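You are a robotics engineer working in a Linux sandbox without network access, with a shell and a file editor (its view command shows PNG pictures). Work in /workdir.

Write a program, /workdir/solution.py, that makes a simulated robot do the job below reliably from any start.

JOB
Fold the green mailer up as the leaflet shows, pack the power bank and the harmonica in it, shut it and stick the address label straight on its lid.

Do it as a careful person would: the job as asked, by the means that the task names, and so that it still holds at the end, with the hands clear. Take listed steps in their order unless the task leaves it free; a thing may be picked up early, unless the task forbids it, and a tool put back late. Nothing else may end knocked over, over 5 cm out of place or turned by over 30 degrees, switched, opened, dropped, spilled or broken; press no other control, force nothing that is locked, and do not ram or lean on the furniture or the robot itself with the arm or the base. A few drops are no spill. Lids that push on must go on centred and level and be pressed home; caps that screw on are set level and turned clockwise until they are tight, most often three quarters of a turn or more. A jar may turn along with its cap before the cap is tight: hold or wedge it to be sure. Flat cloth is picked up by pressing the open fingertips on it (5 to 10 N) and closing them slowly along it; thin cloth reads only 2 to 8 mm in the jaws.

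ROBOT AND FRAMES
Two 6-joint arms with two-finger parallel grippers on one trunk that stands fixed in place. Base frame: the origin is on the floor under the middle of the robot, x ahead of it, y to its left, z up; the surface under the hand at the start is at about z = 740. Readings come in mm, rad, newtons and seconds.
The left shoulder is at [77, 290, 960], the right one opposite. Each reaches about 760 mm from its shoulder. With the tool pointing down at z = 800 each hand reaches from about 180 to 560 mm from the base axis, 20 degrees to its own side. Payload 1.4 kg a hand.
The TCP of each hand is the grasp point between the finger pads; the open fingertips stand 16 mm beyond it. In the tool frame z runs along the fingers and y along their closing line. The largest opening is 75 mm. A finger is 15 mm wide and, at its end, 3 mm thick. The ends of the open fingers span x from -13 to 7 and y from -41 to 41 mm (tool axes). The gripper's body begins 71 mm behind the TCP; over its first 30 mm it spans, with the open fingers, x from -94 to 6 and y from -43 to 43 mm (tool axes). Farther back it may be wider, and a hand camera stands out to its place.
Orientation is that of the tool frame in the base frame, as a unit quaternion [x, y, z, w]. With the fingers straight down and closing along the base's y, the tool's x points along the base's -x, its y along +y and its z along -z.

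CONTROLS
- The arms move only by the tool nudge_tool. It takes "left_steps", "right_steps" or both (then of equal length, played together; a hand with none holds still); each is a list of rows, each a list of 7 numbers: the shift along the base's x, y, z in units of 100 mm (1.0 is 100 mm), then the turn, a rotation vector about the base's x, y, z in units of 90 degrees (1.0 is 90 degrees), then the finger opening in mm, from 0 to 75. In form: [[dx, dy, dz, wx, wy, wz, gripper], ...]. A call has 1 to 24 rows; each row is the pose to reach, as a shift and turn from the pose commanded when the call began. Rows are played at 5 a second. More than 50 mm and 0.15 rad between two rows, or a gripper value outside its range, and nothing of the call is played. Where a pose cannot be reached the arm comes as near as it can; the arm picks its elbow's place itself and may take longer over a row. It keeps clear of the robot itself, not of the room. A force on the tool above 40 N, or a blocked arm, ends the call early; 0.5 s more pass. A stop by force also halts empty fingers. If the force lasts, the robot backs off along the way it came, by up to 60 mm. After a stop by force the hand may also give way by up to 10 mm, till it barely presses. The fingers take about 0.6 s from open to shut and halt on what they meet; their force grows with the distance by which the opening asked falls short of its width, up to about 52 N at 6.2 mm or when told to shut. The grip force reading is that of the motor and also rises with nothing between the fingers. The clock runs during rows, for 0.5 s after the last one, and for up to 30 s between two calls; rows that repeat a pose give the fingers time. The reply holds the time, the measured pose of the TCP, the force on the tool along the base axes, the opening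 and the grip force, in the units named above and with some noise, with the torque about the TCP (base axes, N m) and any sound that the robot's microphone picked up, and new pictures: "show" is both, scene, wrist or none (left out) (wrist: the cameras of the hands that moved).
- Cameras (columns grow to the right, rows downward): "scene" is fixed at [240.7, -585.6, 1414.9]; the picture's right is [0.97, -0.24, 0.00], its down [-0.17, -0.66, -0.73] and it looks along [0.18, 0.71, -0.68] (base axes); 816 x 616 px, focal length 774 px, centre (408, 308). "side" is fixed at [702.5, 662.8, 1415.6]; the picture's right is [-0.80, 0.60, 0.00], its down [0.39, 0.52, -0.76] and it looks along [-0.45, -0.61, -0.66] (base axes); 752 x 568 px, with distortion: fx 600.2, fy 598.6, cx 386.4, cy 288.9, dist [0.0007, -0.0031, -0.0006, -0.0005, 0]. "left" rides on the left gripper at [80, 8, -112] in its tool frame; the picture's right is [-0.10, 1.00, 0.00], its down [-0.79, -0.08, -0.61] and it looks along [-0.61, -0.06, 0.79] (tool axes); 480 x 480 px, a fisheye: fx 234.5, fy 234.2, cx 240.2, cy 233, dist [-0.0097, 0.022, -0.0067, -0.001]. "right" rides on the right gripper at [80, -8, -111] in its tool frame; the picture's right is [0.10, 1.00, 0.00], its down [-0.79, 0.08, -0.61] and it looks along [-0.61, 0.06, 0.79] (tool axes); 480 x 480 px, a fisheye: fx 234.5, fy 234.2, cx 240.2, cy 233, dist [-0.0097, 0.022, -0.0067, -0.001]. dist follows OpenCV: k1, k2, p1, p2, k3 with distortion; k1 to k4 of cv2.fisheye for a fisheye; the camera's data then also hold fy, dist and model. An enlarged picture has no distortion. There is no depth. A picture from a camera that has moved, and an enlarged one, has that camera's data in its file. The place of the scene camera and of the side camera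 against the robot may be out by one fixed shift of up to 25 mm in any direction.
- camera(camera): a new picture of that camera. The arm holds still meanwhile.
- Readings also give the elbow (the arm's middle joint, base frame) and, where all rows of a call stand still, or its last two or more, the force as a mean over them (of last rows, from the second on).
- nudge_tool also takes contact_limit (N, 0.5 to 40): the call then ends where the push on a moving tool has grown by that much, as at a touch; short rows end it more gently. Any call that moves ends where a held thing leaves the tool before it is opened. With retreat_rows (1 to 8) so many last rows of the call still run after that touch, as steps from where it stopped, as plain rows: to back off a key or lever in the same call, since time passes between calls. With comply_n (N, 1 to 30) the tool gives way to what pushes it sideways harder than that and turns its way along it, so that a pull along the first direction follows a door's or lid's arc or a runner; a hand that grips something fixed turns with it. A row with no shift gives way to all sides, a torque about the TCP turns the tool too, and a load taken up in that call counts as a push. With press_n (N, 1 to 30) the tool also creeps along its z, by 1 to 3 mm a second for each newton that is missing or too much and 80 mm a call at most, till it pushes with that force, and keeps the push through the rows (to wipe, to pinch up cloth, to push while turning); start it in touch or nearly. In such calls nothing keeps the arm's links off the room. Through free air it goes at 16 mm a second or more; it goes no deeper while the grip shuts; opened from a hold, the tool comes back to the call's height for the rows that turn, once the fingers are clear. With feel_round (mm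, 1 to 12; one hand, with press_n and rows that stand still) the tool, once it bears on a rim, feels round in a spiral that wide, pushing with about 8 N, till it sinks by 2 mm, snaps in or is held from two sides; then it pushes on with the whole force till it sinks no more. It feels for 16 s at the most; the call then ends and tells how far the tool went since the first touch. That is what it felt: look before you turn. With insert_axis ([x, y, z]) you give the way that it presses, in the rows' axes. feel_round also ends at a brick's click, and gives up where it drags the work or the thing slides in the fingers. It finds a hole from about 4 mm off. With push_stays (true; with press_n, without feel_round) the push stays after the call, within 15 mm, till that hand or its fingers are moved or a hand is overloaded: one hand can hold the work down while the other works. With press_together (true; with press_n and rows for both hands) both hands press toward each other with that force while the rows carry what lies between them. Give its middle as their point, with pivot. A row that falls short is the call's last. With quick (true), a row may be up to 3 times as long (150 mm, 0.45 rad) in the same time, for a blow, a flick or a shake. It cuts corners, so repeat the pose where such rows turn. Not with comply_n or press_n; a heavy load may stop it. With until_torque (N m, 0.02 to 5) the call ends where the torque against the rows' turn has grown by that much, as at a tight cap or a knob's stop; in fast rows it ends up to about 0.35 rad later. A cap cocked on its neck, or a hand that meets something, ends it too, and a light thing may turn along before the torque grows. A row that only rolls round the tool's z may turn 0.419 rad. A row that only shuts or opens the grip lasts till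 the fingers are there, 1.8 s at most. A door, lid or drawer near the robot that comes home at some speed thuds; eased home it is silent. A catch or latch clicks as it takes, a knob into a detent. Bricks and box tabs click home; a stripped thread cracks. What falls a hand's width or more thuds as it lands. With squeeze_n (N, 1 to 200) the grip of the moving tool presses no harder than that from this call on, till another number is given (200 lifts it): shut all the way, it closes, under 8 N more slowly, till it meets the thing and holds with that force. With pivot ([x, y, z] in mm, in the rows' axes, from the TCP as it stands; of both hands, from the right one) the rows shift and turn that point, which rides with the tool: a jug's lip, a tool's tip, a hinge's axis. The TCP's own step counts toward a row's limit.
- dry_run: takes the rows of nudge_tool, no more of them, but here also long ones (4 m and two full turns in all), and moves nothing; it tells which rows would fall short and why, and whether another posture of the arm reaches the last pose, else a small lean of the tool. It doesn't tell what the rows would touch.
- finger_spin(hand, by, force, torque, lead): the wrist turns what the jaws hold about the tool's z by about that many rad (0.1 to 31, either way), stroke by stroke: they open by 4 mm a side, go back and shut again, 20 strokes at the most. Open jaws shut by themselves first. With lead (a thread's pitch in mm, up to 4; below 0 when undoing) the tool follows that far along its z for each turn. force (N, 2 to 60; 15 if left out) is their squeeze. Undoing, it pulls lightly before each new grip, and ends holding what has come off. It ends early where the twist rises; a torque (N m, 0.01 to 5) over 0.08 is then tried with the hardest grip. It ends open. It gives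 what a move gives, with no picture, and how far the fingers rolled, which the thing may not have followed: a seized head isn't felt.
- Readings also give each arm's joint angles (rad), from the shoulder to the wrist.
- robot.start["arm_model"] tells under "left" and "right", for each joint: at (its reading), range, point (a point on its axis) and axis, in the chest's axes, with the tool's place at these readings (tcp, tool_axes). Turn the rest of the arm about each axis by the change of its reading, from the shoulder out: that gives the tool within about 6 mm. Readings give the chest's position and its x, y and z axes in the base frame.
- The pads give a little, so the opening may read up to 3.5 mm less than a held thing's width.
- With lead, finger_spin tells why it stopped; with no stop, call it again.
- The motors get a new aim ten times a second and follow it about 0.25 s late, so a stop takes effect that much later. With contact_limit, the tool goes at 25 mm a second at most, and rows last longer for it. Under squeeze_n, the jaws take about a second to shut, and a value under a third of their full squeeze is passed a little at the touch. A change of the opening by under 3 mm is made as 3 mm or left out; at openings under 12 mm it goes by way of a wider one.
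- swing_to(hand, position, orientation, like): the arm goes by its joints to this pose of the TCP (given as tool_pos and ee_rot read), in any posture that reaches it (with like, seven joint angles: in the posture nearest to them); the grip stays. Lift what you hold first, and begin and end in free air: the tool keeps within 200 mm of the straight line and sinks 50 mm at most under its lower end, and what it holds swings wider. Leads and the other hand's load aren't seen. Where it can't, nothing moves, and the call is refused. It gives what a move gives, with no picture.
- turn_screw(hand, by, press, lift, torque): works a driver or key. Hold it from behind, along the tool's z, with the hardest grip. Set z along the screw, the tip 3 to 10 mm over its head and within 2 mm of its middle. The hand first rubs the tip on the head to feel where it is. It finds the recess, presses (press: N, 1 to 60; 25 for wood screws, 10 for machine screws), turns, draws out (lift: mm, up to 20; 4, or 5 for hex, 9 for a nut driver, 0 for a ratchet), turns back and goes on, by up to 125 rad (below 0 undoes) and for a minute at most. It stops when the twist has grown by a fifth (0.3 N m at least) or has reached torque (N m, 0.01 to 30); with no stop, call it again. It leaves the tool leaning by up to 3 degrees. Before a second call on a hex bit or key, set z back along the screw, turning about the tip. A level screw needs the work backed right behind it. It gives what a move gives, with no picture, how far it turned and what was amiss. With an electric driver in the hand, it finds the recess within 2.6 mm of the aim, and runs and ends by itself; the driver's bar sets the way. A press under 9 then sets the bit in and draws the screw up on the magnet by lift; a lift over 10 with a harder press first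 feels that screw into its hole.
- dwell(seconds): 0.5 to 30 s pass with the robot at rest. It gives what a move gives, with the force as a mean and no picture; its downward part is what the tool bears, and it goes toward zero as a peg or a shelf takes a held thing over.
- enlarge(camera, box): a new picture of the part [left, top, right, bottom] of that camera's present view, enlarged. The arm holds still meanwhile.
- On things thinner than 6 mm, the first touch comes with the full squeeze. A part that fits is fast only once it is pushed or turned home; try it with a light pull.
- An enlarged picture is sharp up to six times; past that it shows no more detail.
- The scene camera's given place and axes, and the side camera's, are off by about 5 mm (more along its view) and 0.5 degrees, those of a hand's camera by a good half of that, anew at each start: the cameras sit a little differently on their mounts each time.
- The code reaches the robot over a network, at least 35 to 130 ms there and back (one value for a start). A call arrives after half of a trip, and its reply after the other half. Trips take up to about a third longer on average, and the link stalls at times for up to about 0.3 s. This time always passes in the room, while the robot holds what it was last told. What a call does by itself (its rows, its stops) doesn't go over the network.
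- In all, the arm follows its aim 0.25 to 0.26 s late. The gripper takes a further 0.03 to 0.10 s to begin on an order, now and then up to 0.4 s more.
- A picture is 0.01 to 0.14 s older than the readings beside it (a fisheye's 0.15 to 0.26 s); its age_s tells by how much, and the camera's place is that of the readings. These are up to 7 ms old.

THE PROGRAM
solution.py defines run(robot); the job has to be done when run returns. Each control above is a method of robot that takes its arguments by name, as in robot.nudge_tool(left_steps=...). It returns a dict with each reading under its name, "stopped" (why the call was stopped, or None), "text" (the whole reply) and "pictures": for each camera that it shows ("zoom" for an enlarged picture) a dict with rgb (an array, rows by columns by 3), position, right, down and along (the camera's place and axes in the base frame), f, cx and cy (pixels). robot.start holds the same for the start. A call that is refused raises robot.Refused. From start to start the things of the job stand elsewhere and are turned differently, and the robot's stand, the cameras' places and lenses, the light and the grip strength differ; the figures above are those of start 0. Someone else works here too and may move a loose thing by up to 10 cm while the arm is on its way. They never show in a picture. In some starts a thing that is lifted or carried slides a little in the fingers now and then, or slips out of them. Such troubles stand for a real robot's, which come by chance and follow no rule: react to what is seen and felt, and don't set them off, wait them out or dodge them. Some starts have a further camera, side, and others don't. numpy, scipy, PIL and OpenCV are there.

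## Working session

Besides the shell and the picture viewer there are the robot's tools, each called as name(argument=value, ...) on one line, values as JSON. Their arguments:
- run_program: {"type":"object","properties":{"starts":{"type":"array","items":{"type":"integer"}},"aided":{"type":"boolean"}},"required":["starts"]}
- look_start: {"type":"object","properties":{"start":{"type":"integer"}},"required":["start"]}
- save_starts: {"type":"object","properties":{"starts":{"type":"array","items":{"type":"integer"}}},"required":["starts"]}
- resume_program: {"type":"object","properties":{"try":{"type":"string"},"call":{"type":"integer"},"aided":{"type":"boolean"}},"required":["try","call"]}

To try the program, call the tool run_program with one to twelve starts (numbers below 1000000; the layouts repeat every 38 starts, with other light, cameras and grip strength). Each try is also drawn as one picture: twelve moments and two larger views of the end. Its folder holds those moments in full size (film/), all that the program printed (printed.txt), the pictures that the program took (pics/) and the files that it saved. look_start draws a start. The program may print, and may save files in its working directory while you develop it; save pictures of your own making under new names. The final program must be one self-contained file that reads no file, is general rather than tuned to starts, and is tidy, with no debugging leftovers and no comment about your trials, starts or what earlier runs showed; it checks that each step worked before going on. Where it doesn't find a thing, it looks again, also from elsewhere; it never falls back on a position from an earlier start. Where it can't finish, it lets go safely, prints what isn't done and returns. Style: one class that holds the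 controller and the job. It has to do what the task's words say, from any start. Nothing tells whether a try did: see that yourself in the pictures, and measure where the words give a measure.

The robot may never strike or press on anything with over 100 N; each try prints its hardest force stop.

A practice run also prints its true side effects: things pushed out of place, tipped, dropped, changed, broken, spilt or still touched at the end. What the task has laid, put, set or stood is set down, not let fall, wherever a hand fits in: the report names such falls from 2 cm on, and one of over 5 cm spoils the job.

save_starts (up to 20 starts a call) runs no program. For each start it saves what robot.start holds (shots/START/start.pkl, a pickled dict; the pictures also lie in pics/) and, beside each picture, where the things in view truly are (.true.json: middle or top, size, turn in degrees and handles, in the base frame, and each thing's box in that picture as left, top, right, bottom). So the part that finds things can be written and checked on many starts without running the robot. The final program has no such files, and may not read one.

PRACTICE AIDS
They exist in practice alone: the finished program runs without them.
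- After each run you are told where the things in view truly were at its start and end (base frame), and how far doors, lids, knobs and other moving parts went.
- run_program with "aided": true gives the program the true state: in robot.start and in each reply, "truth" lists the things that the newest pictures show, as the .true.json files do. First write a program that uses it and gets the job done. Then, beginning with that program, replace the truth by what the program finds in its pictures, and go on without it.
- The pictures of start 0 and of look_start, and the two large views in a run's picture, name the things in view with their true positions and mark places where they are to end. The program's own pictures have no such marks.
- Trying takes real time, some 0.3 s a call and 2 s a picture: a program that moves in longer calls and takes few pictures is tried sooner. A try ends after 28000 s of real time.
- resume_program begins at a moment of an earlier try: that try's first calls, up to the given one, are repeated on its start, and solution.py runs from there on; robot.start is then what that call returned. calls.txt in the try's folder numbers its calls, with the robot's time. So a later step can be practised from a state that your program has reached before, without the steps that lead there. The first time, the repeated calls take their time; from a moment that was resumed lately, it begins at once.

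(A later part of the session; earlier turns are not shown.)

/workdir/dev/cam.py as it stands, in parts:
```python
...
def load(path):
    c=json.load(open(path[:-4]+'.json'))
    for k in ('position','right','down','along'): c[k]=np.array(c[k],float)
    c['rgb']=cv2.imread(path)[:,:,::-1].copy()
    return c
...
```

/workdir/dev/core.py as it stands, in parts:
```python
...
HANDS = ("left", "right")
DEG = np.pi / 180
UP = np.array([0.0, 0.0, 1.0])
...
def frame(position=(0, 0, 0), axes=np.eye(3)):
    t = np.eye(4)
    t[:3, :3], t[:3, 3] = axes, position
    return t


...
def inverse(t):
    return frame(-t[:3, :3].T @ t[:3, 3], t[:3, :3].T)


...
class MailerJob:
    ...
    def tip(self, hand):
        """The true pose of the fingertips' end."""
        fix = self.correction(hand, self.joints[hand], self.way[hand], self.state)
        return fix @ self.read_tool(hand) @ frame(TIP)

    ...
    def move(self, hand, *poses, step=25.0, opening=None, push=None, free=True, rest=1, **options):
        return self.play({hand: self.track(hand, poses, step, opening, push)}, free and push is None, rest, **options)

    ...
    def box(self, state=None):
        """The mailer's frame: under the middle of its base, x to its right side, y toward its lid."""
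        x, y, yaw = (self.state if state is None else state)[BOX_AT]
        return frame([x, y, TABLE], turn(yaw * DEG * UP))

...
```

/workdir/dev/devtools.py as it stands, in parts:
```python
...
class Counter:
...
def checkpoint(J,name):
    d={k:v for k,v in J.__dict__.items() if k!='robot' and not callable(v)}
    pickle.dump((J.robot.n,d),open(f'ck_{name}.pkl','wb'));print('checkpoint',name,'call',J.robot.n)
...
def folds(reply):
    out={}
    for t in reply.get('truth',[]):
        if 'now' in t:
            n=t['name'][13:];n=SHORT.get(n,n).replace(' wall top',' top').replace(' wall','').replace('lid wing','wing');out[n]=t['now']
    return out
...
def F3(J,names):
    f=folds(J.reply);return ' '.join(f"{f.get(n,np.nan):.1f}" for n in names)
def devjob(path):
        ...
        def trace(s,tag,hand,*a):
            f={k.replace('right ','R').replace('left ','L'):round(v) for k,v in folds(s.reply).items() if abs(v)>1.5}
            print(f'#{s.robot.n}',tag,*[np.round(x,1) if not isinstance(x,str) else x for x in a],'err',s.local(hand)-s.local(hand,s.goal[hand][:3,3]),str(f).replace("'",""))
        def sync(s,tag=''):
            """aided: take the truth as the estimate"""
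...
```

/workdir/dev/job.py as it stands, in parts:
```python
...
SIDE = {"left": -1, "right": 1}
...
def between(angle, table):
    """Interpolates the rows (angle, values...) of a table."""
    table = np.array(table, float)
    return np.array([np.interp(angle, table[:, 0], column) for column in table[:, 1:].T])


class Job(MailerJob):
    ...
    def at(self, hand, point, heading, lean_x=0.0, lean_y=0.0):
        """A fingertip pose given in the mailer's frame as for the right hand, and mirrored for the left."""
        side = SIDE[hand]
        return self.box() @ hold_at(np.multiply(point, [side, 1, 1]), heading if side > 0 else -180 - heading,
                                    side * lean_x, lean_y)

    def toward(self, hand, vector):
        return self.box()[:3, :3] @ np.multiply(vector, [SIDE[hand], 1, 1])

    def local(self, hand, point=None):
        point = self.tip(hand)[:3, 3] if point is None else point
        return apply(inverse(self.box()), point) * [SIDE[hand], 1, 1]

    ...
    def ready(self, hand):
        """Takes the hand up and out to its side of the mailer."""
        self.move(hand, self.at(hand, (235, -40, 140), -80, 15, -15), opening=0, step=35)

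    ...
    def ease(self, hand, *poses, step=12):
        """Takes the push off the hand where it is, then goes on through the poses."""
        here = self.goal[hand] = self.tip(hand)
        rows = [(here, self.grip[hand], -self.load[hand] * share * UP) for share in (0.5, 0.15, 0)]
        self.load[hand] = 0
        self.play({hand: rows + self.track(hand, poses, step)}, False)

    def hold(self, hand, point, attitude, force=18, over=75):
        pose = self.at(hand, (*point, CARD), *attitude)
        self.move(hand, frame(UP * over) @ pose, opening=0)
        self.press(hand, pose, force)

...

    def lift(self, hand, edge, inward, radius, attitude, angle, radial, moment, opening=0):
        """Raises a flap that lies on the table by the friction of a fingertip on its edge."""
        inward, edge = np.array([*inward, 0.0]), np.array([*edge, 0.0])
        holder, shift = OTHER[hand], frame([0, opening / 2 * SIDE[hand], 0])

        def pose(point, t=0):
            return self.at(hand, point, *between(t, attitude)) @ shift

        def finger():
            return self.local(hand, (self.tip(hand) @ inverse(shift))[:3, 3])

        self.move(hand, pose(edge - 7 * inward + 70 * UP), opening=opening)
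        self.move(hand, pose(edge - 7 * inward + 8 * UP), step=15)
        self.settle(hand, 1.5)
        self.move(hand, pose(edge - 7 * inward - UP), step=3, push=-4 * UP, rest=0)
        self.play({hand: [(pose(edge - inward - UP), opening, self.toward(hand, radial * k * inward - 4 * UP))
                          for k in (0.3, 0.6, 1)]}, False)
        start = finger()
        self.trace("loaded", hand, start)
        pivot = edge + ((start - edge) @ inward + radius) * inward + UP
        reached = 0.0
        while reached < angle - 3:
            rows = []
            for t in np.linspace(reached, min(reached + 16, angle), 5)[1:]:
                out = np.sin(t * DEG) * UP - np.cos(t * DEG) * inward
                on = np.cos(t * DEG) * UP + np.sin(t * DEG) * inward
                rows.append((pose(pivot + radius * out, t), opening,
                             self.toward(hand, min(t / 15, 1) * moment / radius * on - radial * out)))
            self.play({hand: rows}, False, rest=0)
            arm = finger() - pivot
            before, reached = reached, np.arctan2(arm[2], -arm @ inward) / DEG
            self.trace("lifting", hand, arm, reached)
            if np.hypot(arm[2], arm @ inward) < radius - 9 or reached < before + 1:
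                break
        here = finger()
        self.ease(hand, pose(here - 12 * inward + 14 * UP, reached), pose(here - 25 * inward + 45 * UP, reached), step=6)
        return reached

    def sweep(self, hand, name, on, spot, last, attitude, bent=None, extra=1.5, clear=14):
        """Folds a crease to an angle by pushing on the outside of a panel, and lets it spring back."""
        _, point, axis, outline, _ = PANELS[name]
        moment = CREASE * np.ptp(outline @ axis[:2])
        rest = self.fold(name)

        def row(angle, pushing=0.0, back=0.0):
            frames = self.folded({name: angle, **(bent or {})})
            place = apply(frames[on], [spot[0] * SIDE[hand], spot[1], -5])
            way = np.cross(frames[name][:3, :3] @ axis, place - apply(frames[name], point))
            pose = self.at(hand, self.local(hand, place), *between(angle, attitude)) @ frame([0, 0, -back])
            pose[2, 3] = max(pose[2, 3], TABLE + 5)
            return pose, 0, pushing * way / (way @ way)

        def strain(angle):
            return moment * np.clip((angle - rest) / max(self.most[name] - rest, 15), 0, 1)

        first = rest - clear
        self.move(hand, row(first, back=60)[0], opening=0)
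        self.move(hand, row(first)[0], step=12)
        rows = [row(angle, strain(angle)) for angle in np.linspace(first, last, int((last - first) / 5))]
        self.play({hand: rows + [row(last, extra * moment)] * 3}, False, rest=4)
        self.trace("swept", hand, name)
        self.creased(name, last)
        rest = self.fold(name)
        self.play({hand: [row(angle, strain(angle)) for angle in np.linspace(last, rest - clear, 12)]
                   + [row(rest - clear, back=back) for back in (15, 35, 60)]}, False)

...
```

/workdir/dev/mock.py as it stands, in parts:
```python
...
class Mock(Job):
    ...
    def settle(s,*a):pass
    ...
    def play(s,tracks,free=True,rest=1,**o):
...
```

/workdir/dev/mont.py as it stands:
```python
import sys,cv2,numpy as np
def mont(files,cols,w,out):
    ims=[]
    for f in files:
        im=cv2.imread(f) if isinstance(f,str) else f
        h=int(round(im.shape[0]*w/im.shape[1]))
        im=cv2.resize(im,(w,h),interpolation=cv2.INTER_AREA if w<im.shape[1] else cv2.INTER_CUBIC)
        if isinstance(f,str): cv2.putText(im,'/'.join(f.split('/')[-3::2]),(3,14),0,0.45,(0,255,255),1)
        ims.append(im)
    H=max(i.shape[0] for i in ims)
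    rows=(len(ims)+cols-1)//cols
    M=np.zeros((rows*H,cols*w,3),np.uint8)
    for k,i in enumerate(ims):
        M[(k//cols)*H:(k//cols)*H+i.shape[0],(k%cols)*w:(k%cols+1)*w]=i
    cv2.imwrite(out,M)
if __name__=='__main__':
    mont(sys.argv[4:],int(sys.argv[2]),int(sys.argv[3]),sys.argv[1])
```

```bash
cd /workdir; python3 dev/mont.py view/a.png 2 800 runs/004_start0/pics/001_zoom.png runs/004_start0/pics/002_zoom.png; python3 -c "
import json
d=json.load(open('shots/29/pics/000_scene.true.json'))
print(json.dumps(d)[:5000])"
```

```text
{"time_s": 0.0, "things": [{"name": "green mailer", "centre": [404.0, -6.0, 741.0], "size": [206.0, 118.0, 3.0], "yaw": -78.0, "tilt": 0, "foot_top_z": [740.0, 743.0], "box": [413, 321, 529, 414]}, {"name": "power bank", "centre": [446.0, 327.0, 749.0], "size": [88.0, 46.0, 18.0], "yaw": -57.0, "tilt": 0, "foot_top_z": [740.0, 758.0], "box": [293, 446, 335, 501]}, {"name": "green mailer inside", "top": [408.0, -6.0, 743.0], "size": [162.0, 91.0], "yaw": -78.0}, {"name": "harmonica", "centre": [325.0, 286.0, 749.0], "size": [102.0, 28.0, 18.0], "yaw": -133.0, "tilt": 0, "foot_top_z": [740.0, 758.0], "box": [364, 478, 443, 510]}, {"name": "address label", "centre": [359.0, -351.0, 815.0], "size": [56.0, 84.0, 0.0], "yaw": -85.0, "tilt": 0, "foot_top_z": [814.0, 816.0], "box": [600, 236, 628, 258]}, {"name": "green mailer right front ear", "centre": [345.0, -148.0, 741.0], "handles": [[353.0, -167.0, 741.0]], "moves": "turns", "axis": [-0.98, -0.21, 0.0], "pivot": [338.0, -122.0, 741.0], "now": -0.0, "shut_open": [90.0, 0.0]}, {"name": "green mailer left inner wall", "centre": [364.0, 186.0, 741.0], "handles": [[359.0, 206.0, 741.0]], "moves": "turns", "axis": [0.98, 0.21, 0.0], "pivot": [370.0, 158.0, 741.0], "now": 0.0, "shut_open":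 [90.0, 0.0], "box": [382, 420, 468, 468]}, {"name": "green mailer left wall top", "centre": [370.0, 155.0, 741.0], "moves": "turns", "axis": [0.98, 0.21, 0.0], "pivot": [371.0, 151.0, 741.0], "now": 0.0, "shut_open": [90.0, 0.0], "box": [397, 417, 469, 442]}, {"name": "green mailer front wall", "centre": [318.0, -24.0, 741.0], "moves": "turns", "axis": [-0.21, 0.98, 0.0], "pivot": [346.0, -19.0, 741.0], "now": 0.0, "shut_open": [90.0, 0.0], "box": [486, 339, 541, 425]}, {"name": "green mailer left outer wall", "centre": [377.0, 123.0, 741.0], "moves": "turns", "axis": [0.98, 0.21, 0.0], "pivot": [383.0, 95.0, 741.0], "now": -0.0, "shut_open": [90.0, 0.0], "box": [396, 393, 486, 441]}, {"name": "green mailer right outer wall", "centre": [431.0, -136.0, 741.0], "moves": "turns", "axis": [-0.98, -0.21, 0.0], "pivot": [425.0, -107.0, 741.0], "now": -0.0, "shut_open": [90.0, 0.0], "box": [463, 303, 532, 338]}, {"name": "green mailer right wall top", "centre": [438.0, -168.0, 741.0], "moves": "turns", "axis": [-0.98, -0.21, 0.0], "pivot": [437.0, -164.0, 741.0], "now": 0.0, "shut_open": [90.0, 0.0], "box": [477, 302, 527, 316]}, {"name": "green mailer left back ear", "centre": [463.0, 135.0, 741.0], "handles": [[455.0, 154.0, 741.0]], "moves": "turns", "axis": [0.98, 0.21, 0.0], "pivot": [470.0, 110.0, 741.0], "now": 0.0, "shut_open": [90.0, 0.0], "box": [374, 382, 412, 413]}, {"name": "green mailer right inner wall", "centre": [445.0, -199.0, 741.0], "handles": [[449.0, -219.0, 741.0]], "moves": "turns", "axis": [-0.98, -0.21, 0.0], "pivot": [439.0, -171.0, 741.0], "now": 0.0, "shut_open": [90.0, 0.0], "box": [478, 286, 527, 314]}, {"name": "green mailer left front ear", "centre": [293.0, 99.0, 741.0], "handles": [[293.0, 120.0, 741.0]], "moves": "turns", "axis": [0.98, 0.21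, 0.0], "pivot": [297.0, 73.0, 741.0], "now": -0.0, "shut_open": [90.0, 0.0], "box": [476, 414, 522, 446]}, {"name": "green mailer right back ear", "centre": [515.0, -112.0, 741.0], "handles": [[515.0, -133.0, 741.0]], "moves": "turns", "axis": [-0.98, -0.21, 0.0], "pivot": [512.0, -86.0, 741.0], "now": 0.0, "shut_open": [90.0, 0.0], "box": [433, 301, 471, 321]}]}
```

View /workdir/view/a.png

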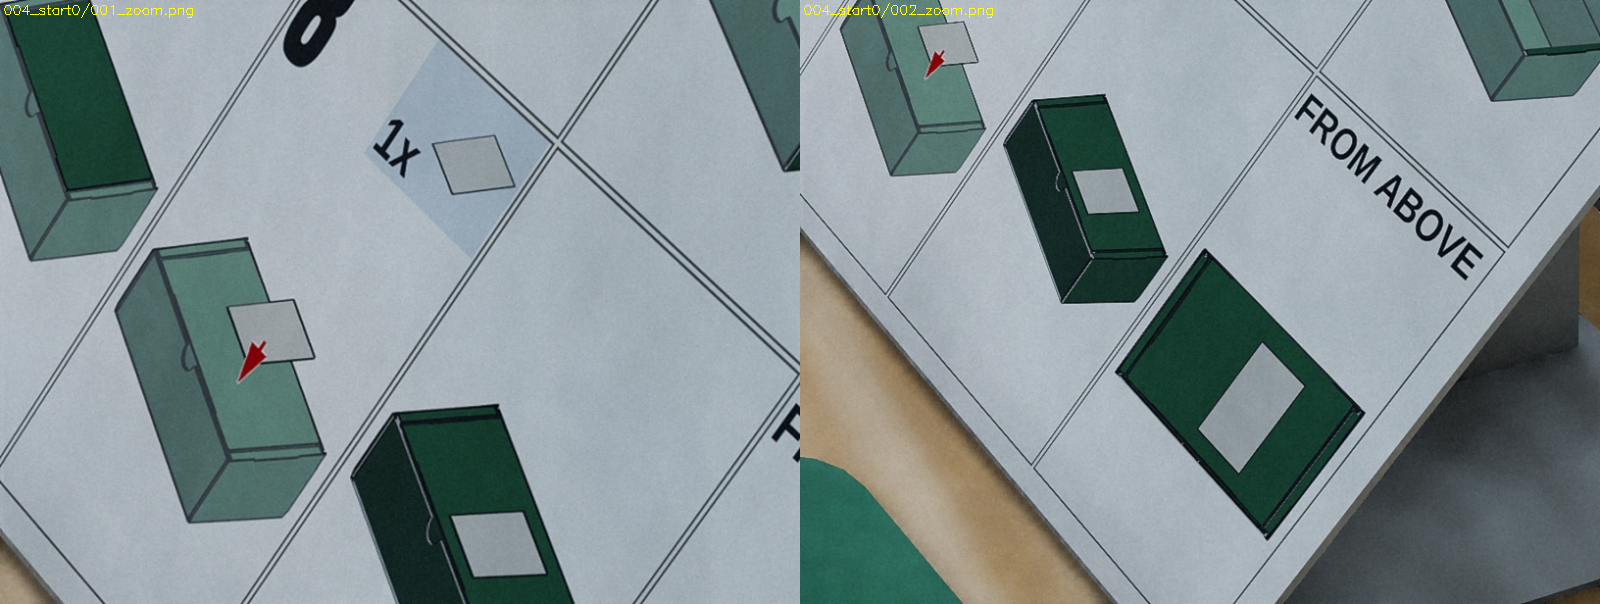

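```bash
cd /workdir
cat > solution.py <<'E'
import sys
sys.path.insert(0,'/workdir/dev')
from job import *
from devtools import *
def scoop(J,hand,edge,inward,att,path,normal,opening=0):
    edge,inward=np.array([*edge,0.]),np.array([*inward,0.])
    P=lambda p:J.at(hand,p,*att)@frame([0,opening/2*SIDE[hand],0])
    J.move(hand,P(edge-8*inward+70*UP),opening=opening);J.move(hand,P(edge-8*inward+9*UP),step=15);J.settle(hand,1.5)
    J.move(hand,P(edge-8*inward),step=3,push=-4*UP,rest=0)
    J.play({hand:[(P(edge-2*inward),opening,J.toward(hand,normal*k*inward-4*UP)) for k in(.3,.6,1)]},False)
    J.trace('loaded',hand,J.local(hand))
    for chunk in path:
        J.play({hand:[(P(edge-2*inward+d),opening,J.toward(hand,normal*inward+f)) for d,f in chunk]},False)
        J.trace('lift',hand,J.local(hand))
    here=J.local(hand);J.ease(hand,P(here-15*inward),P(here-30*inward+40*UP),step=6)
def run(robot):
    J=devjob('/workdir/runs/019_start29/ck_can.pkl')(robot)
    for h in HANDS:J.ready(h)
    J.hold('left',(60,30),(-60,18,-5),20);J.sync('held');checkpoint(J,'a')
    def arc(r,s,ts,F):
        return [(np.array([0,s*r*(np.cos(t*DEG)-1),r*np.sin(t*DEG)]),min(t/15,1)*F*np.array([0,-s*np.sin(t*DEG),np.cos(t*DEG)])) for t in ts]
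    J.move('right',J.at('right',(150,-125,110),-40))
    scoop(J,'right',(55,-117.8),(0,1),(0,0,2),[arc(59,-1,np.arange(a+2,a+9,2),4.2) for a in(0,8,16,24)],8);J.sync('front')
    J.move('right',J.at('right',(150,-125,110),-40));J.ready('right')
    scoop(J,'right',(142.1,190),(-1,0),(-90,-3,-25),[arc(131,1,np.arange(a+1,a+6.1,1),2.2) for a in(0,6,12,18,24,30)],6);J.sync('back')
    checkpoint(J,'b')
E
```

```text
(no output)
```

resume_program(try="runs/019_start29", call=44, aided=true)

```text
start 29: the program ran to its end; ended at 151 s after 35 calls; force stops 0; side effects: parcel is still touched; picture: runs/021_start29/film.png
truly, at the start (base frame, mm): green mailer middle [404.0, -6.0, 741.0], turned -78.0 degrees; power bank middle [446.0, 327.0, 749.0], turned -57.0 degrees; green mailer inside top [408.0, -6.0, 743.0], turned -78.0 degrees; harmonica middle [325.0, 286.0, 749.0], turned -133.0 degrees; address label middle [359.0, -351.0, 815.0], turned -85.0 degrees; green mailer right front ear middle [345.0, -148.0, 741.0], turned to -0.0 degrees (shut 90.0, open 0.0); green mailer left inner wall middle [364.0, 186.0, 741.0], turned to 0.0 degrees (shut 90.0, open 0.0); green mailer left wall top middle [370.0, 155.0, 741.0], turned to 0.0 degrees (shut 90.0, open 0.0); green mailer front wall middle [318.0, -24.0, 741.0], turned to 0.0 degrees (shut 90.0, open 0.0); green mailer left outer wall middle [377.0, 123.0, 741.0], turned to -0.0 degrees (shut 90.0, open 0.0); green mailer right outer wall middle [431.0, -136.0, 741.0], turned to -0.0 degrees (shut 90.0, open 0.0); green mailer right wall top middle [438.0, -168.0, 741.0], turned to 0.0 degrees (shut 90.0, open 0.0); green mailer left back ear middle [463.0, 135.0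, 741.0], turned to 0.0 degrees (shut 90.0, open 0.0); green mailer right inner wall middle [445.0, -199.0, 741.0], turned to 0.0 degrees (shut 90.0, open 0.0); green mailer left front ear middle [293.0, 99.0, 741.0], turned to -0.0 degrees (shut 90.0, open 0.0); green mailer right back ear middle [515.0, -112.0, 741.0], turned to 0.0 degrees (shut 90.0, open 0.0)
truly, at the end (base frame, mm): green mailer middle [407.0, -3.0, 741.0], turned -84.0 degrees; power bank middle [446.0, 327.0, 749.0], turned -57.0 degrees; green mailer inside top [411.0, -3.0, 743.0], turned -84.0 degrees; harmonica middle [325.0, 286.0, 749.0], turned -133.0 degrees; address label middle [359.0, -351.0, 815.0], turned -85.0 degrees; green mailer left outer wall middle [394.0, 128.0, 742.0], turned to 0.0 degrees (shut 90.0, open 0.0); green mailer left back ear middle [481.0, 131.0, 742.0], turned to 0.0 degrees (shut 90.0, open 0.0); green mailer back wall middle [495.0, 6.0, 741.0], turned to -0.0 degrees (shut 90.0, open 0.0); green mailer left wall top middle [391.0, 161.0, 742.0], turned to 0.1 degrees (shut 90.0, open 0.0); green mailer left front ear middle [308.0, 113.0, 742.0], turned to 0.0 degrees (shut 90.0, open 0.0); green mailer right lid wing middle [593.0, -98.0, 742.0], turned to 0.4 degrees (shut 90.0, open 0.0); green mailer front wall middle [320.0, -12.0, 742.0], turned to 0.6 degrees (shut 90.0, open 0.0); green mailer left inner wall middle [387.0, 192.0, 742.0], turned to -0.0 degrees (shut 90.0, open 0.0); green mailer right back ear middle [506.0, -120.0, 742.0], turned to 0.0 degrees (shut 90.0, open 0.0); green mailer left lid wing middle [570.0, 127.0, 742.0], turned to 0.0 degrees (shut 90.0, open 0.0); green mailer lid middle [581.0, 14.0, 742.0], turned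 to 0.0 degrees (shut 90.0, open 0.0)
truly, parts that move: green mailer right front ear turns from 90 (shut) to 0 (open) degrees: -0 at the start, -0 to -0 on the way, 0 at the end; green mailer left inner wall turns from 90 (shut) to 0 (open) degrees: 0 at the start, 0 to 0 on the way, -0 at the end; green mailer left wall top turns from 90 (shut) to 0 (open) degrees: 0 at the start, 0 to 0.1 on the way, 0.1 at the end; green mailer front wall turns from 90 (shut) to 0 (open) degrees: 0 at the start, 0 to 0.6 on the way, 0.6 at the end; green mailer left outer wall turns from 90 (shut) to 0 (open) degrees: -0 at the start, -0 to -0 on the way, 0 at the end; green mailer right outer wall turns from 90 (shut) to 0 (open) degrees: -0 at the start, -0 to -0 on the way, 0 at the end; green mailer right wall top turns from 90 (shut) to 0 (open) degrees: 0 at the start, 0 to 0.1 on the way, 0.1 at the end; green mailer left back ear turns from 90 (shut) to 0 (open) degrees: 0 at the start, 0 to 0 on the way, 0 at the end
held #52 [403.0, -3.0, 741.0] -87.0 0 {}
checkpoint a call 52
#58 loaded [  53.9 -114.5    0.1] err [-1.1  5.3  0.1] {}
#59 lift [ 33.8 -72.7  26.8] err [-21.2  46.5  18.6] {}
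#60 lift [ 33.3 -61.1  35.5] err [-21.7  56.4  19.3] {}
#61 lift [ 29.1 -50.9  45.8] err [-25.9  63.8  21.8] {}
#62 lift [ 30.7 -43.5  53.5] err [-24.3  67.4  22.2] {}
NOTE 119.8 ['right hand out of reach, approached as far as the arm can: row 8 (row 8: the arm would meet the other arm; short by 4.0 mm and 0.087 rad)']
front #63 [406.0, -4.0, 741.0] -85.0 0 {'front': 0.6}
#72 loaded [145.5 186.0   2.8] err [ 1.4 -4.0  2.8] {}
#73 lift [136.0 190.1  11.2] err [-8.1  0.8 -2.5] {Rwing: 7}
#74 lift [114.2 188.7  32.4] err [-29.9   1.5   5.2] {}
#75 lift [114.1 185.6  45.2] err [-30.0   2.0   4.7] {}
#76 lift [112.5 178.0  57.9] err [-31.6  -0.7   4.6] {}
#77 lift [112.0 171.0  70.3] err [-32.1  -1.4   4.8] {}
#78 lift [110.0 160.4  79.2] err [-34.1  -4.6   2.2] {}
back #79 [407.0, -3.0, 741.0] -84.0 0 {'front': 0.6}
checkpoint b call 79
```

```bash
cd /workdir; cat > solution.py <<'E'
import sys
sys.path.insert(0,'/workdir/dev')
from job import *
from devtools import *
def scoop(J,hand,edge,inward,att,normal,opening,gap):
    edge,inward=np.array([*edge,0.]),np.array([*inward,0.])
    P=lambda p:J.at(hand,p,*att)@frame([0,opening/2*SIDE[hand],0])
    fin=lambda:J.local(hand,(J.tip(hand)@frame([0,-opening/2*SIDE[hand],0]))[:3,3])
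    edge=edge-gap*inward
    J.move(hand,P(edge-7*inward+30*UP),opening=opening);J.move(hand,P(edge-7*inward+9*UP),step=15);J.settle(hand,1.5)
    J.move(hand,P(edge-7*inward),step=3,push=-4*UP,rest=0)
    J.play({hand:[(P(edge),opening,J.toward(hand,normal*k*inward-4*UP)) for k in(.3,.6,1)]},False)
    z=(inverse(J.box())@J.tip(hand))[:3,2]
    out=[f'att {att} op {opening} at {fin()} lean {np.degrees(np.arcsin(-z[1])):.1f}:']
    for t in(0,2,4,7,10,14,18,24,30):
        d=np.array([0,59*(1-np.cos(t*DEG)),59*np.sin(t*DEG)]);f=min(t/15,1)*4.2*np.array([0,np.sin(t*DEG),np.cos(t*DEG)])-(t==0)*UP
        J.play({hand:[(P(edge+d),opening,J.toward(hand,normal*inward+f))]},False)
        out.append(f"{fin()[2]:.0f}/{folds(J.reply).get('front',np.nan):.1f}")
        if fin()[1]>edge[1]+d[1]+14:break
    print(' '.join(out))
    here=fin();J.ease(hand,P(here-15*inward+3*UP),P(edge-30*inward+30*UP),step=10)
    return folds(J.reply).get('front',0)
def run(robot):
    J=devjob('/workdir/runs/021_start29/ck_a.pkl')(robot)
    J.move('right',J.at('right',(150,-125,110),-40))
    for att,op,gap in(((0,5,-8),0,2.5),((0,5,-15),0,2.5),((-90,10,-2),0,6),((-90,10,-12),0,6),((0,5,-9),60,0),((0,5,-16),60,0),((0,5,-28),60,0)):
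        a=scoop(J,'right',(78,-117.8),(0,1),att,7,op,gap);J.sync()
        if a>3:break
E
```

```text
(no output)
```

resume_program(try="runs/021_start29", call=52, aided=true)

```text
start 29: the program ran to its end; ended at 207 s after 74 calls; force stops 16, the hardest at 63 N; side effects: none; picture: runs/022_start29/film.png
truly, at the start (base frame, mm): green mailer middle [404.0, -6.0, 741.0], turned -78.0 degrees; power bank middle [446.0, 327.0, 749.0], turned -57.0 degrees; green mailer inside top [408.0, -6.0, 743.0], turned -78.0 degrees; harmonica middle [325.0, 286.0, 749.0], turned -133.0 degrees; address label middle [359.0, -351.0, 815.0], turned -85.0 degrees; green mailer right front ear middle [345.0, -148.0, 741.0], turned to -0.0 degrees (shut 90.0, open 0.0); green mailer left inner wall middle [364.0, 186.0, 741.0], turned to 0.0 degrees (shut 90.0, open 0.0); green mailer left wall top middle [370.0, 155.0, 741.0], turned to 0.0 degrees (shut 90.0, open 0.0); green mailer front wall middle [318.0, -24.0, 741.0], turned to 0.0 degrees (shut 90.0, open 0.0); green mailer left outer wall middle [377.0, 123.0, 741.0], turned to -0.0 degrees (shut 90.0, open 0.0); green mailer right outer wall middle [431.0, -136.0, 741.0], turned to -0.0 degrees (shut 90.0, open 0.0); green mailer right wall top middle [438.0, -168.0, 741.0], turned to 0.0 degrees (shut 90.0, open 0.0); green mailer left back ear middle [463.0, 135.0, 741.0], turned to 0.0 degrees (shut 90.0, open 0.0); green mailer right inner wall middle [445.0, -199.0, 741.0], turned to 0.0 degrees (shut 90.0, open 0.0); green mailer left front ear middle [293.0, 99.0, 741.0], turned to -0.0 degrees (shut 90.0, open 0.0); green mailer right back ear middle [515.0, -112.0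, 741.0], turned to 0.0 degrees (shut 90.0, open 0.0)
truly, at the end (base frame, mm): green mailer middle [416.0, -5.0, 741.0], turned -80.0 degrees; power bank middle [446.0, 327.0, 749.0], turned -57.0 degrees; green mailer inside top [420.0, -4.0, 743.0], turned -80.0 degrees; harmonica middle [325.0, 286.0, 749.0], turned -133.0 degrees; address label middle [359.0, -351.0, 815.0], turned -85.0 degrees; green mailer left outer wall middle [393.0, 126.0, 742.0], turned to 0.0 degrees (shut 90.0, open 0.0); green mailer left back ear middle [480.0, 134.0, 742.0], turned to 0.0 degrees (shut 90.0, open 0.0); green mailer back wall middle [503.0, 10.0, 741.0], turned to -0.0 degrees (shut 90.0, open 0.0); green mailer right front ear middle [351.0, -144.0, 742.0], turned to 0.0 degrees (shut 90.0, open 0.0); green mailer left wall top middle [388.0, 158.0, 742.0], turned to 0.1 degrees (shut 90.0, open 0.0); green mailer front wall middle [329.0, -19.0, 742.0], turned to 0.0 degrees (shut 90.0, open 0.0); green mailer left front ear middle [309.0, 105.0, 742.0], turned to 0.0 degrees (shut 90.0, open 0.0); green mailer left inner wall middle [382.0, 189.0, 742.0], turned to -0.0 degrees (shut 90.0, open 0.0); green mailer left lid wing middle [570.0, 137.0, 742.0], turned to 0.0 degrees (shut 90.0, open 0.0); green mailer lid middle [588.0, 25.0, 741.0], turned to 0.0 degrees (shut 90.0, open 0.0); green mailer right outer wall middle [438.0, -135.0, 742.0], turned to 0.1 degrees (shut 90.0, open 0.0)
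truly, parts that move: green mailer right front ear turns from 90 (shut) to 0 (open) degrees: -0 at the start, -0 to -0 on the way, 0 at the end; green mailer left inner wall turns from 90 (shut) to 0 (open) degrees: 0 at the start, 0 to 0 on the way, -0 at the end; green mailer left wall top turns from 90 (shut) to 0 (open) degrees: 0 at the start, 0 to 0.1 on the way, 0.1 at the end; green mailer front wall turns from 90 (shut) to 0 (open) degrees: 0 at the start, 0 to 0.1 on the way, 0 at the end; green mailer left outer wall turns from 90 (shut) to 0 (open) degrees: -0 at the start, -0 to -0 on the way, 0 at the end; green mailer right outer wall turns from 90 (shut) to 0 (open) degrees: -0 at the start, -0 to 0.1 on the way, 0.1 at the end; green mailer right wall top turns from 90 (shut) to 0 (open) degrees: 0 at the start, 0 to 0.1 on the way, 0.1 at the end; green mailer left back ear turns from 90 (shut) to 0 (open) degrees: 0 at the start, 0 to 0 on the way, 0 at the end
 after the stop); the commanded pose is now the me']
att (0, 5, -16) op 60 at [  76.0 -121.4   17.5] lean -15.8: 18/0.0 17/0.0 17/0.0 16/0.0 17/0.0 17/0.0 50/0.0
 #112 [416.0, -5.0, 741.0] -80.0 0 {}
NOTE 189.2 ['stopped in row 3 (right hand): the force on the tool passed its limit at 40 N (the readings are from after the stop); the commanded pose is now the me']
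NOTE 190.3 ['stopped in row 3 (right hand): the force on the tool passed its limit at 62 N (the readings are from after the stop); the commanded pose is now the me']
NOTE 191.1 ["right hand out of reach, approached as far as the arm can: row 1 (row 1: the arm would meet the robot's body; short by 6.0 mm and 0.017 rad)"]
NOTE 192.1 ['stopped in row 2 (right hand): the force on the tool passed its limit at 63 N (the readings are from after the stop); the commanded pose is now the me']
NOTE 193.1 ['stopped in row 3 (right hand): the force on the tool passed its limit at 48 N (the readings are from after the stop); the commanded pose is now the me']
NOTE 194.3 ['stopped in row 3 (right hand): the force on the tool passed its limit at 59 N (the readings are from after the stop); the commanded pose is now the me']
NOTE 195.5 ['stopped in row 3 (right hand): the force on the tool passed its limit at 48 N (the readings are from after the stop); the commanded pose is now the me']
NOTE 196.7 ['stopped in row 4 (right hand): the force on the tool passed its limit at 60 N (the readings are from after the stop); the commanded pose is now the me']
NOTE 197.9 ['stopped in row 4 (right hand): the force on the tool passed its limit at 58 N (the readings are from after the stop); the commanded pose is now the me']
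NOTE 199.1 ['stopped in row 4 (right hand): the force on the tool passed its limit at 54 N (the readings are from after the stop); the commanded pose is now the me']
NOTE 200.3 ['stopped in row 4 (right hand): the force on the tool passed its limit at 48 N (the readings are from after the stop); the commanded pose is now the me']
NOTE 201.6 ['stopped in row 4 (right hand): the force on the tool passed its limit at 56 N (the readings are from after the stop); the commanded pose is now the me']
att (0, 5, -28) op 60 at [  73.9 -136.4   26.6] lean -25.4: 27/0.0 27/0.0 27/0.0 27/0.0 27/0.0 27/0.0 27/0.0 27/0.0 72/0.0
NOTE 206.9 ["right hand out of reach, approached as far as the arm can: row 16 (row 16: the arm would meet the robot's body; short by 10.0 mm and 0.0 rad)"]
 #126 [416.0, -5.0, 741.0] -80.0 0 {}
```

```bash
cd /workdir; grep -v NOTE runs/022_start29/printed.txt; grep -n NOTE runs/022_start29/printed.txt | head -3
```

```text
att (0, 5, -8) op 0 at [  72.3 -109.2    1.6] lean -10.3: 1/0.0 14/0.0
 #60 [408.0, -4.0, 741.0] -84.0 0 {}
att (0, 5, -15) op 0 at [  75.4 -113.3    1.1] lean -15.9: 2/0.0 16/-0.0
 #67 [412.0, -4.0, 741.0] -82.0 0 {}
att (-90, 10, -2) op 0 at [  80.1 -120.9    0.2] lean -2.3: 0/-0.0 12/0.1
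 #74 [415.0, -5.0, 741.0] -80.0 0 {}
att (-90, 10, -12) op 0 at [  77.9 -116.9    2.7] lean -13.3: 3/-0.0 13/-0.0
 #84 [415.0, -5.0, 741.0] -80.0 0 {}
att (0, 5, -9) op 60 at [  81.7 -124.4    7.8] lean -7.4: 8/-0.0 8/-0.0 8/-0.0 8/-0.0 41/-0.0
 #97 [416.0, -5.0, 741.0] -80.0 0 {}
att (0, 5, -16) op 60 at [  76.0 -121.4   17.5] lean -15.8: 18/0.0 17/0.0 17/0.0 16/0.0 17/0.0 17/0.0 50/0.0
 #112 [416.0, -5.0, 741.0] -80.0 0 {}
att (0, 5, -28) op 60 at [  73.9 -136.4   26.6] lean -25.4: 27/0.0 27/0.0 27/0.0 27/0.0 27/0.0 27/0.0 27/0.0 27/0.0 72/0.0
 #126 [416.0, -5.0, 741.0] -80.0 0 {}
11:NOTE 175.0 ['stopped in row 3 (right hand): the force on the tool passed its limit at 41 N (the readings are from after the stop); the commanded pose is now the me']
12:NOTE 176.0 ['stopped in row 3 (right hand): the force on the tool passed its limit at 48 N (the readings are from after the stop); the commanded pose is now the me']
13:NOTE 177.3 ['stopped in row 3 (right hand): the force on the tool passed its limit at 47 N (the readings are from after the stop); the commanded pose is now the me']
```

View /workdir/runs/022_start29/film.png

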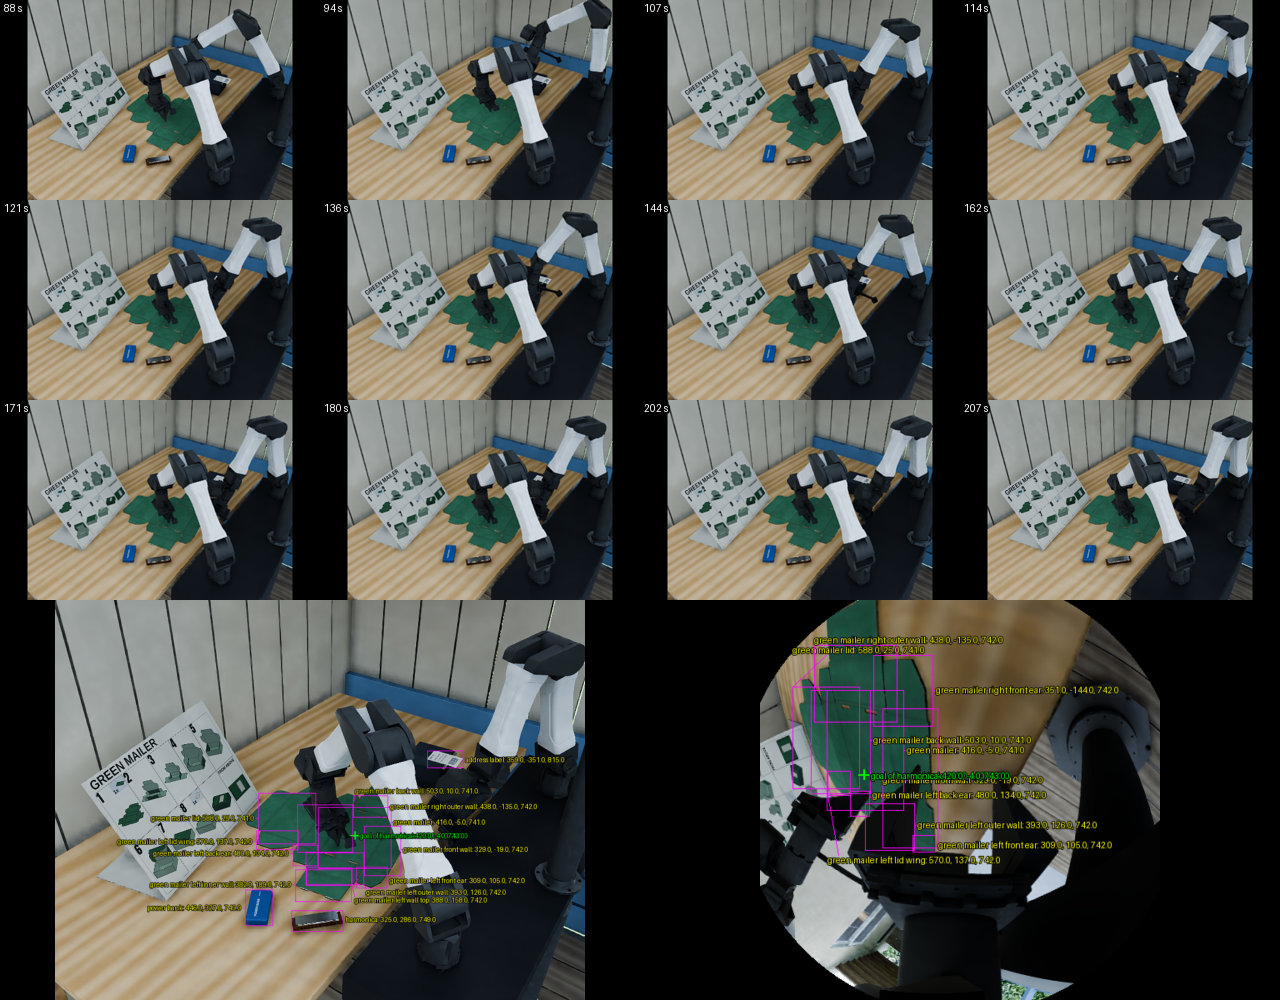

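```bash
cd /workdir; cat > solution.py <<'E'
import sys
sys.path.insert(0,'/workdir/dev')
from job import *
from devtools import *
def scoop(J,hand,edge,inward,att,normal,opening,gap,path,names):
    edge,inward=np.array([*edge,0.]),np.array([*inward,0.])
    S=frame([0,opening/2*np.sign(J.at(hand,edge,*att)[:3,1]@J.toward(hand,inward)),0])
    P=lambda p:J.at(hand,p,*att)@S
    fin=lambda:J.local(hand,(J.tip(hand)@inverse(S))[:3,3])
    edge=edge-gap*inward
    J.move(hand,P(edge-6*inward+30*UP),opening=opening);J.move(hand,P(edge-6*inward+10*UP),step=15);J.settle(hand,1.5)
    J.move(hand,P(edge-6*inward),step=3,push=-4*UP,rest=1);z0=fin()[2]
    J.play({hand:[(P(edge-4*inward*(1-k)),opening,J.toward(hand,normal*k*inward-5*UP)) for k in(.2,.4,.7,1)]},False)
    out=[f'att {att} op {opening} z0 {z0:.1f} at {fin()}:']
    for d,f in path:
        if not J.play({hand:[(P(edge+d),opening,J.toward(hand,normal*inward+f))]},False):break
        out.append(f"{fin()[2]:.0f}:{F3(J,names)}|")
        if (fin()-edge-d)@inward>16:break
    print(' '.join(out))
    here=fin();J.ease(hand,P(here-15*inward+3*UP),P(edge-30*inward+30*UP),step=10)
    return max(folds(J.reply).get(n,0) for n in names)
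def run(robot):
    J=devjob('/workdir/runs/021_start29/ck_a.pkl')(robot)
    def arc(r,s,ts,F):
        return [(np.zeros(3),-UP)]+[(np.array([0,s*r*(np.cos(t*DEG)-1),r*np.sin(t*DEG)]),min(t/15,1)*F*np.array([0,-s*np.sin(t*DEG),np.cos(t*DEG)])) for t in ts]
    for att,op,gap in(((-90,7,-25),0,2.5),((-90,7,-10),0,2.5),((-90,9,-25),55,0),((-90,9,-10),55,0)):
        a=scoop(J,'right',(142.1,186),(-1,0),att,5,op,gap,arc(127,1,(1,2,4,6,9,12,16,20,25,30),2),['right wing','back']);J.sync()
        if a>3:break
    J.ready('right');J.move('right',J.at('right',(150,-125,110),-40))
    for att,op,gap in(((0,5,-9),55,0),((0,5,-18),55,0)):
        a=scoop(J,'right',(70,-117.8),(0,1),att,6,op,gap,arc(59,-1,(2,4,7,10,14,18,24,30),4.2),['front']);J.sync()
        if a>3:break
E
```

```text
(no output)
```

resume_program(try="runs/021_start29", call=52, aided=true)

```text
start 29: the program crashed; ended at 117 s after 11 calls; force stops 0; side effects: parcel is still touched; picture: runs/023_start29/film.png
truly, at the start (base frame, mm): green mailer middle [404.0, -6.0, 741.0], turned -78.0 degrees; power bank middle [446.0, 327.0, 749.0], turned -57.0 degrees; green mailer inside top [408.0, -6.0, 743.0], turned -78.0 degrees; harmonica middle [325.0, 286.0, 749.0], turned -133.0 degrees; address label middle [359.0, -351.0, 815.0], turned -85.0 degrees; green mailer right front ear middle [345.0, -148.0, 741.0], turned to -0.0 degrees (shut 90.0, open 0.0); green mailer left inner wall middle [364.0, 186.0, 741.0], turned to 0.0 degrees (shut 90.0, open 0.0); green mailer left wall top middle [370.0, 155.0, 741.0], turned to 0.0 degrees (shut 90.0, open 0.0); green mailer front wall middle [318.0, -24.0, 741.0], turned to 0.0 degrees (shut 90.0, open 0.0);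 green mailer left outer wall middle [377.0, 123.0, 741.0], turned to -0.0 degrees (shut 90.0, open 0.0); green mailer right outer wall middle [431.0, -136.0, 741.0], turned to -0.0 degrees (shut 90.0, open 0.0); green mailer right wall top middle [438.0, -168.0, 741.0], turned to 0.0 degrees (shut 90.0, open 0.0); green mailer left back ear middle [463.0, 135.0, 741.0], turned to 0.0 degrees (shut 90.0, open 0.0); green mailer right inner wall middle [445.0, -199.0, 741.0], turned to 0.0 degrees (shut 90.0, open 0.0); green mailer left front ear middle [293.0, 99.0, 741.0], turned to -0.0 degrees (shut 90.0, open 0.0); green mailer right back ear middle [515.0, -112.0, 741.0], turned to 0.0 degrees (shut 90.0, open 0.0)
truly, at the end (base frame, mm): green mailer middle [404.0, -3.0, 741.0], turned -86.0 degrees; power bank middle [446.0, 327.0, 749.0], turned -57.0 degrees; green mailer inside top [408.0, -2.0, 743.0], turned -86.0 degrees; harmonica middle [325.0, 286.0, 749.0], turned -133.0 degrees; address label middle [359.0, -351.0, 815.0], turned -85.0 degrees; green mailer right lid wing middle [587.0, -103.0, 742.0], turned to 0.7 degrees (shut 90.0, open 0.0); green mailer left outer wall middle [394.0, 129.0, 742.0], turned to 0.0 degrees (shut 90.0, open 0.0); green mailer left back ear middle [481.0, 129.0, 742.0], turned to 0.0 degrees (shut 90.0, open 0.0); green mailer back wall middle [492.0, 4.0, 741.0], turned to -0.0 degrees (shut 90.0, open 0.0); green mailer left wall top middle [392.0, 162.0, 742.0], turned to 0.1 degrees (shut 90.0, open 0.0); green mailer right back ear middle [499.0, -122.0, 742.0], turned to 0.0 degrees (shut 90.0, open 0.0); green mailer left front ear middle [308.0, 117.0, 742.0], turned to 0.0 degrees (shut 90.0, open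 0.0); green mailer front wall middle [316.0, -9.0, 742.0], turned to 0.0 degrees (shut 90.0, open 0.0); green mailer left inner wall middle [390.0, 193.0, 742.0], turned to -0.0 degrees (shut 90.0, open 0.0); green mailer left lid wing middle [571.0, 123.0, 742.0], turned to 0.0 degrees (shut 90.0, open 0.0); green mailer lid middle [578.0, 10.0, 742.0], turned to 0.0 degrees (shut 90.0, open 0.0)
truly, parts that move: green mailer right front ear turns from 90 (shut) to 0 (open) degrees: -0 at the start, -0 to -0 on the way, -0 at the end; green mailer left inner wall turns from 90 (shut) to 0 (open) degrees: 0 at the start, 0 to 0 on the way, -0 at the end; green mailer left wall top turns from 90 (shut) to 0 (open) degrees: 0 at the start, 0 to 0.1 on the way, 0.1 at the end; green mailer front wall turns from 90 (shut) to 0 (open) degrees: 0 at the start, 0 to 0 on the way, 0 at the end; green mailer left outer wall turns from 90 (shut) to 0 (open) degrees: -0 at the start, -0 to -0 on the way, 0 at the end; green mailer right outer wall turns from 90 (shut) to 0 (open) degrees: -0 at the start, -0 to -0 on the way, -0 at the end; green mailer right wall top turns from 90 (shut) to 0 (open) degrees: 0 at the start, 0 to 0 on the way, 0 at the end; green mailer left back ear turns from 90 (shut) to 0 (open) degrees: 0 at the start, 0 to 0 on the way, 0 at the end
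att (-90, 7, -25) op 0 z0 2.7 at [147.3 183.0   3.2]: 5:-0.0 0.0| 5:-0.0 0.0| 5:-0.0 0.0| 5:0.2 0.0| 8:3.2 0.2| 24:0.7 -0.0|
 #63 [404.0, -3.0, 741.0] -86.0 0 {'Rwing': 0.7}
Traceback (most recent call last):
  File "solution.py", line 27, in run
    a=scoop(J,'right',(142.1,186),(-1,0),att,5,op,gap,arc(127,1,(1,2,4,6,9,12,16,20,25,30),2),['right wing','back']);J.sync()
  File "solution.py", line 11, in scoop
    J.move(hand,P(edge-6*inward+30*UP),opening=opening);J.move(hand,P(edge-6*inward+10*UP),step=15);J.settle(hand,1.5)
    ~~~~~~^^^^^^^^^^^^^^^^^^^^^^^^^^^^^^^^^^^^^^^^^^^^^
  File "/workdir/dev/core.py", line 366, in move
    return self.play({hand: self.track(hand, poses, step, opening, push)}, free and push is None, rest, **options)
           ~~~~~~~~~^^^^^^^^^^^^^^^^^^^^^^^^^^^^^^^^^^^^^^^^^^^^^^^^^^^^^^^^^^^^^^^^^^^^^^^^^^^^^^^^^^^^^^^^^^^^^^
  File "/workdir/dev/core.py", line 311, in play
    planned = {hand: self.aims(hand, tracks[hand]) for hand in hands}
                     ~~~~~~~~~^^^^^^^^^^^^^^^^^^^^
  File "/workdir/dev/core.py", line 298, in aims
    raise Unfinished(f"the {hand} hand cannot reach {np.round(pose[:3, 3])}")
core.Unfinished: the right hand cannot reach [ 600.0 -149.0  770.0]
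```

```bash
cd /workdir; python3 - <<'E'
import re
s=open('dev/job.py').read()
a=s.index('    def lift(');b=s.index('    def sweep(')
s=s[:a]+'''    def lift(self, hand, edge, inward, radius, attitude, angle, radial, moment, opening=0):
        """Raises a flap that lies on the table by the friction of a fingertip on its edge."""
        inward, edge = np.array([*inward, 0.0]), np.array([*edge, 0.0])
        across = self.at(hand, edge, *between(0, attitude))[:3, 1] @ self.toward(hand, inward)
        shift = frame([0, opening / 2 * np.sign(across), 0])
        if not opening:
            edge = edge - 2.5 * inward

        def pose(point, t=0):
            return self.at(hand, point, *between(t, attitude)) @ shift

        def finger():
            return self.local(hand, (self.tip(hand) @ inverse(shift))[:3, 3])

        self.move(hand, pose(edge - 6 * inward + 50 * UP), opening=opening)
        self.move(hand, pose(edge - 6 * inward + 10 * UP), step=15)
        self.settle(hand, 1.5)
        self.move(hand, pose(edge - 6 * inward), step=3, push=-4 * UP, rest=0)
        self.play({hand: [(pose(edge - 4 * (1 - k) * inward), opening, self.toward(hand, radial * k * inward - 5 * UP))
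                          for k in (0.15, 0.3, 0.5, 0.75, 1)]}, False)
        start = finger()
        self.trace("loaded", hand, start)
        pivot = edge + (np.clip((start - edge) @ inward, -2, 3) + radius) * inward + UP
        for first, last in zip((0, 20, 40), (20, 40, angle)):
            rows = []
            for t in np.linspace(first, last, 9)[1:]:
                out = np.sin(t * DEG) * UP - np.cos(t * DEG) * inward
                on = np.cos(t * DEG) * UP + np.sin(t * DEG) * inward
                rows.append((pose(pivot + radius * out, t), opening,
                             self.toward(hand, min(t / 15, 1) * moment / radius * on - radial * out)))
            self.play({hand: rows}, False, rest=0)
            arm = finger() - pivot
            reached = np.arctan2(arm[2], -arm @ inward) / DEG
            self.trace("lifting", hand, arm, reached)
            if np.hypot(arm[2], arm @ inward) < radius - 10:
                break
        here = finger()
        self.ease(hand, pose(here - 12 * inward + 4 * UP, reached), pose(here - 40 * inward + 15 * UP, reached), step=6)
        return reached

'''+s[b:]
open('dev/job.py','w').write(s)
E
cat > solution.py <<'E'
import sys
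sys.path.insert(0,'/workdir/dev')
from job import *
from devtools import *
def run(robot):
    J=devjob('/workdir/runs/019_start29/ck_can.pkl')(robot)
    for h in HANDS:J.ready(h)
    J.hold('left',(30,105),(-50,18,-15),20);J.sync('held')
    J.lift('right',(142.1,178),(-1,0),52,[(0,-90,-1,-22),(60,-90,15,-22)],62,8,130);J.sync('wing')
    J.ready('right');J.ease('left',frame(UP*20)@J.tip('left'));checkpoint(J,'a')
    J.hold('left',(25,45),(-20,18,0),22,over=20);J.sync('held');checkpoint(J,'b')
    J.move('right',J.at('right',(150,-125,110),-40))
    J.lift('right',(45,-117.8),(0,1),59,[(0,0,15,-9),(60,0,20,-12)],50,8,245,50);J.sync('front')
    checkpoint(J,'c')
E
```

```text
(no output)
```

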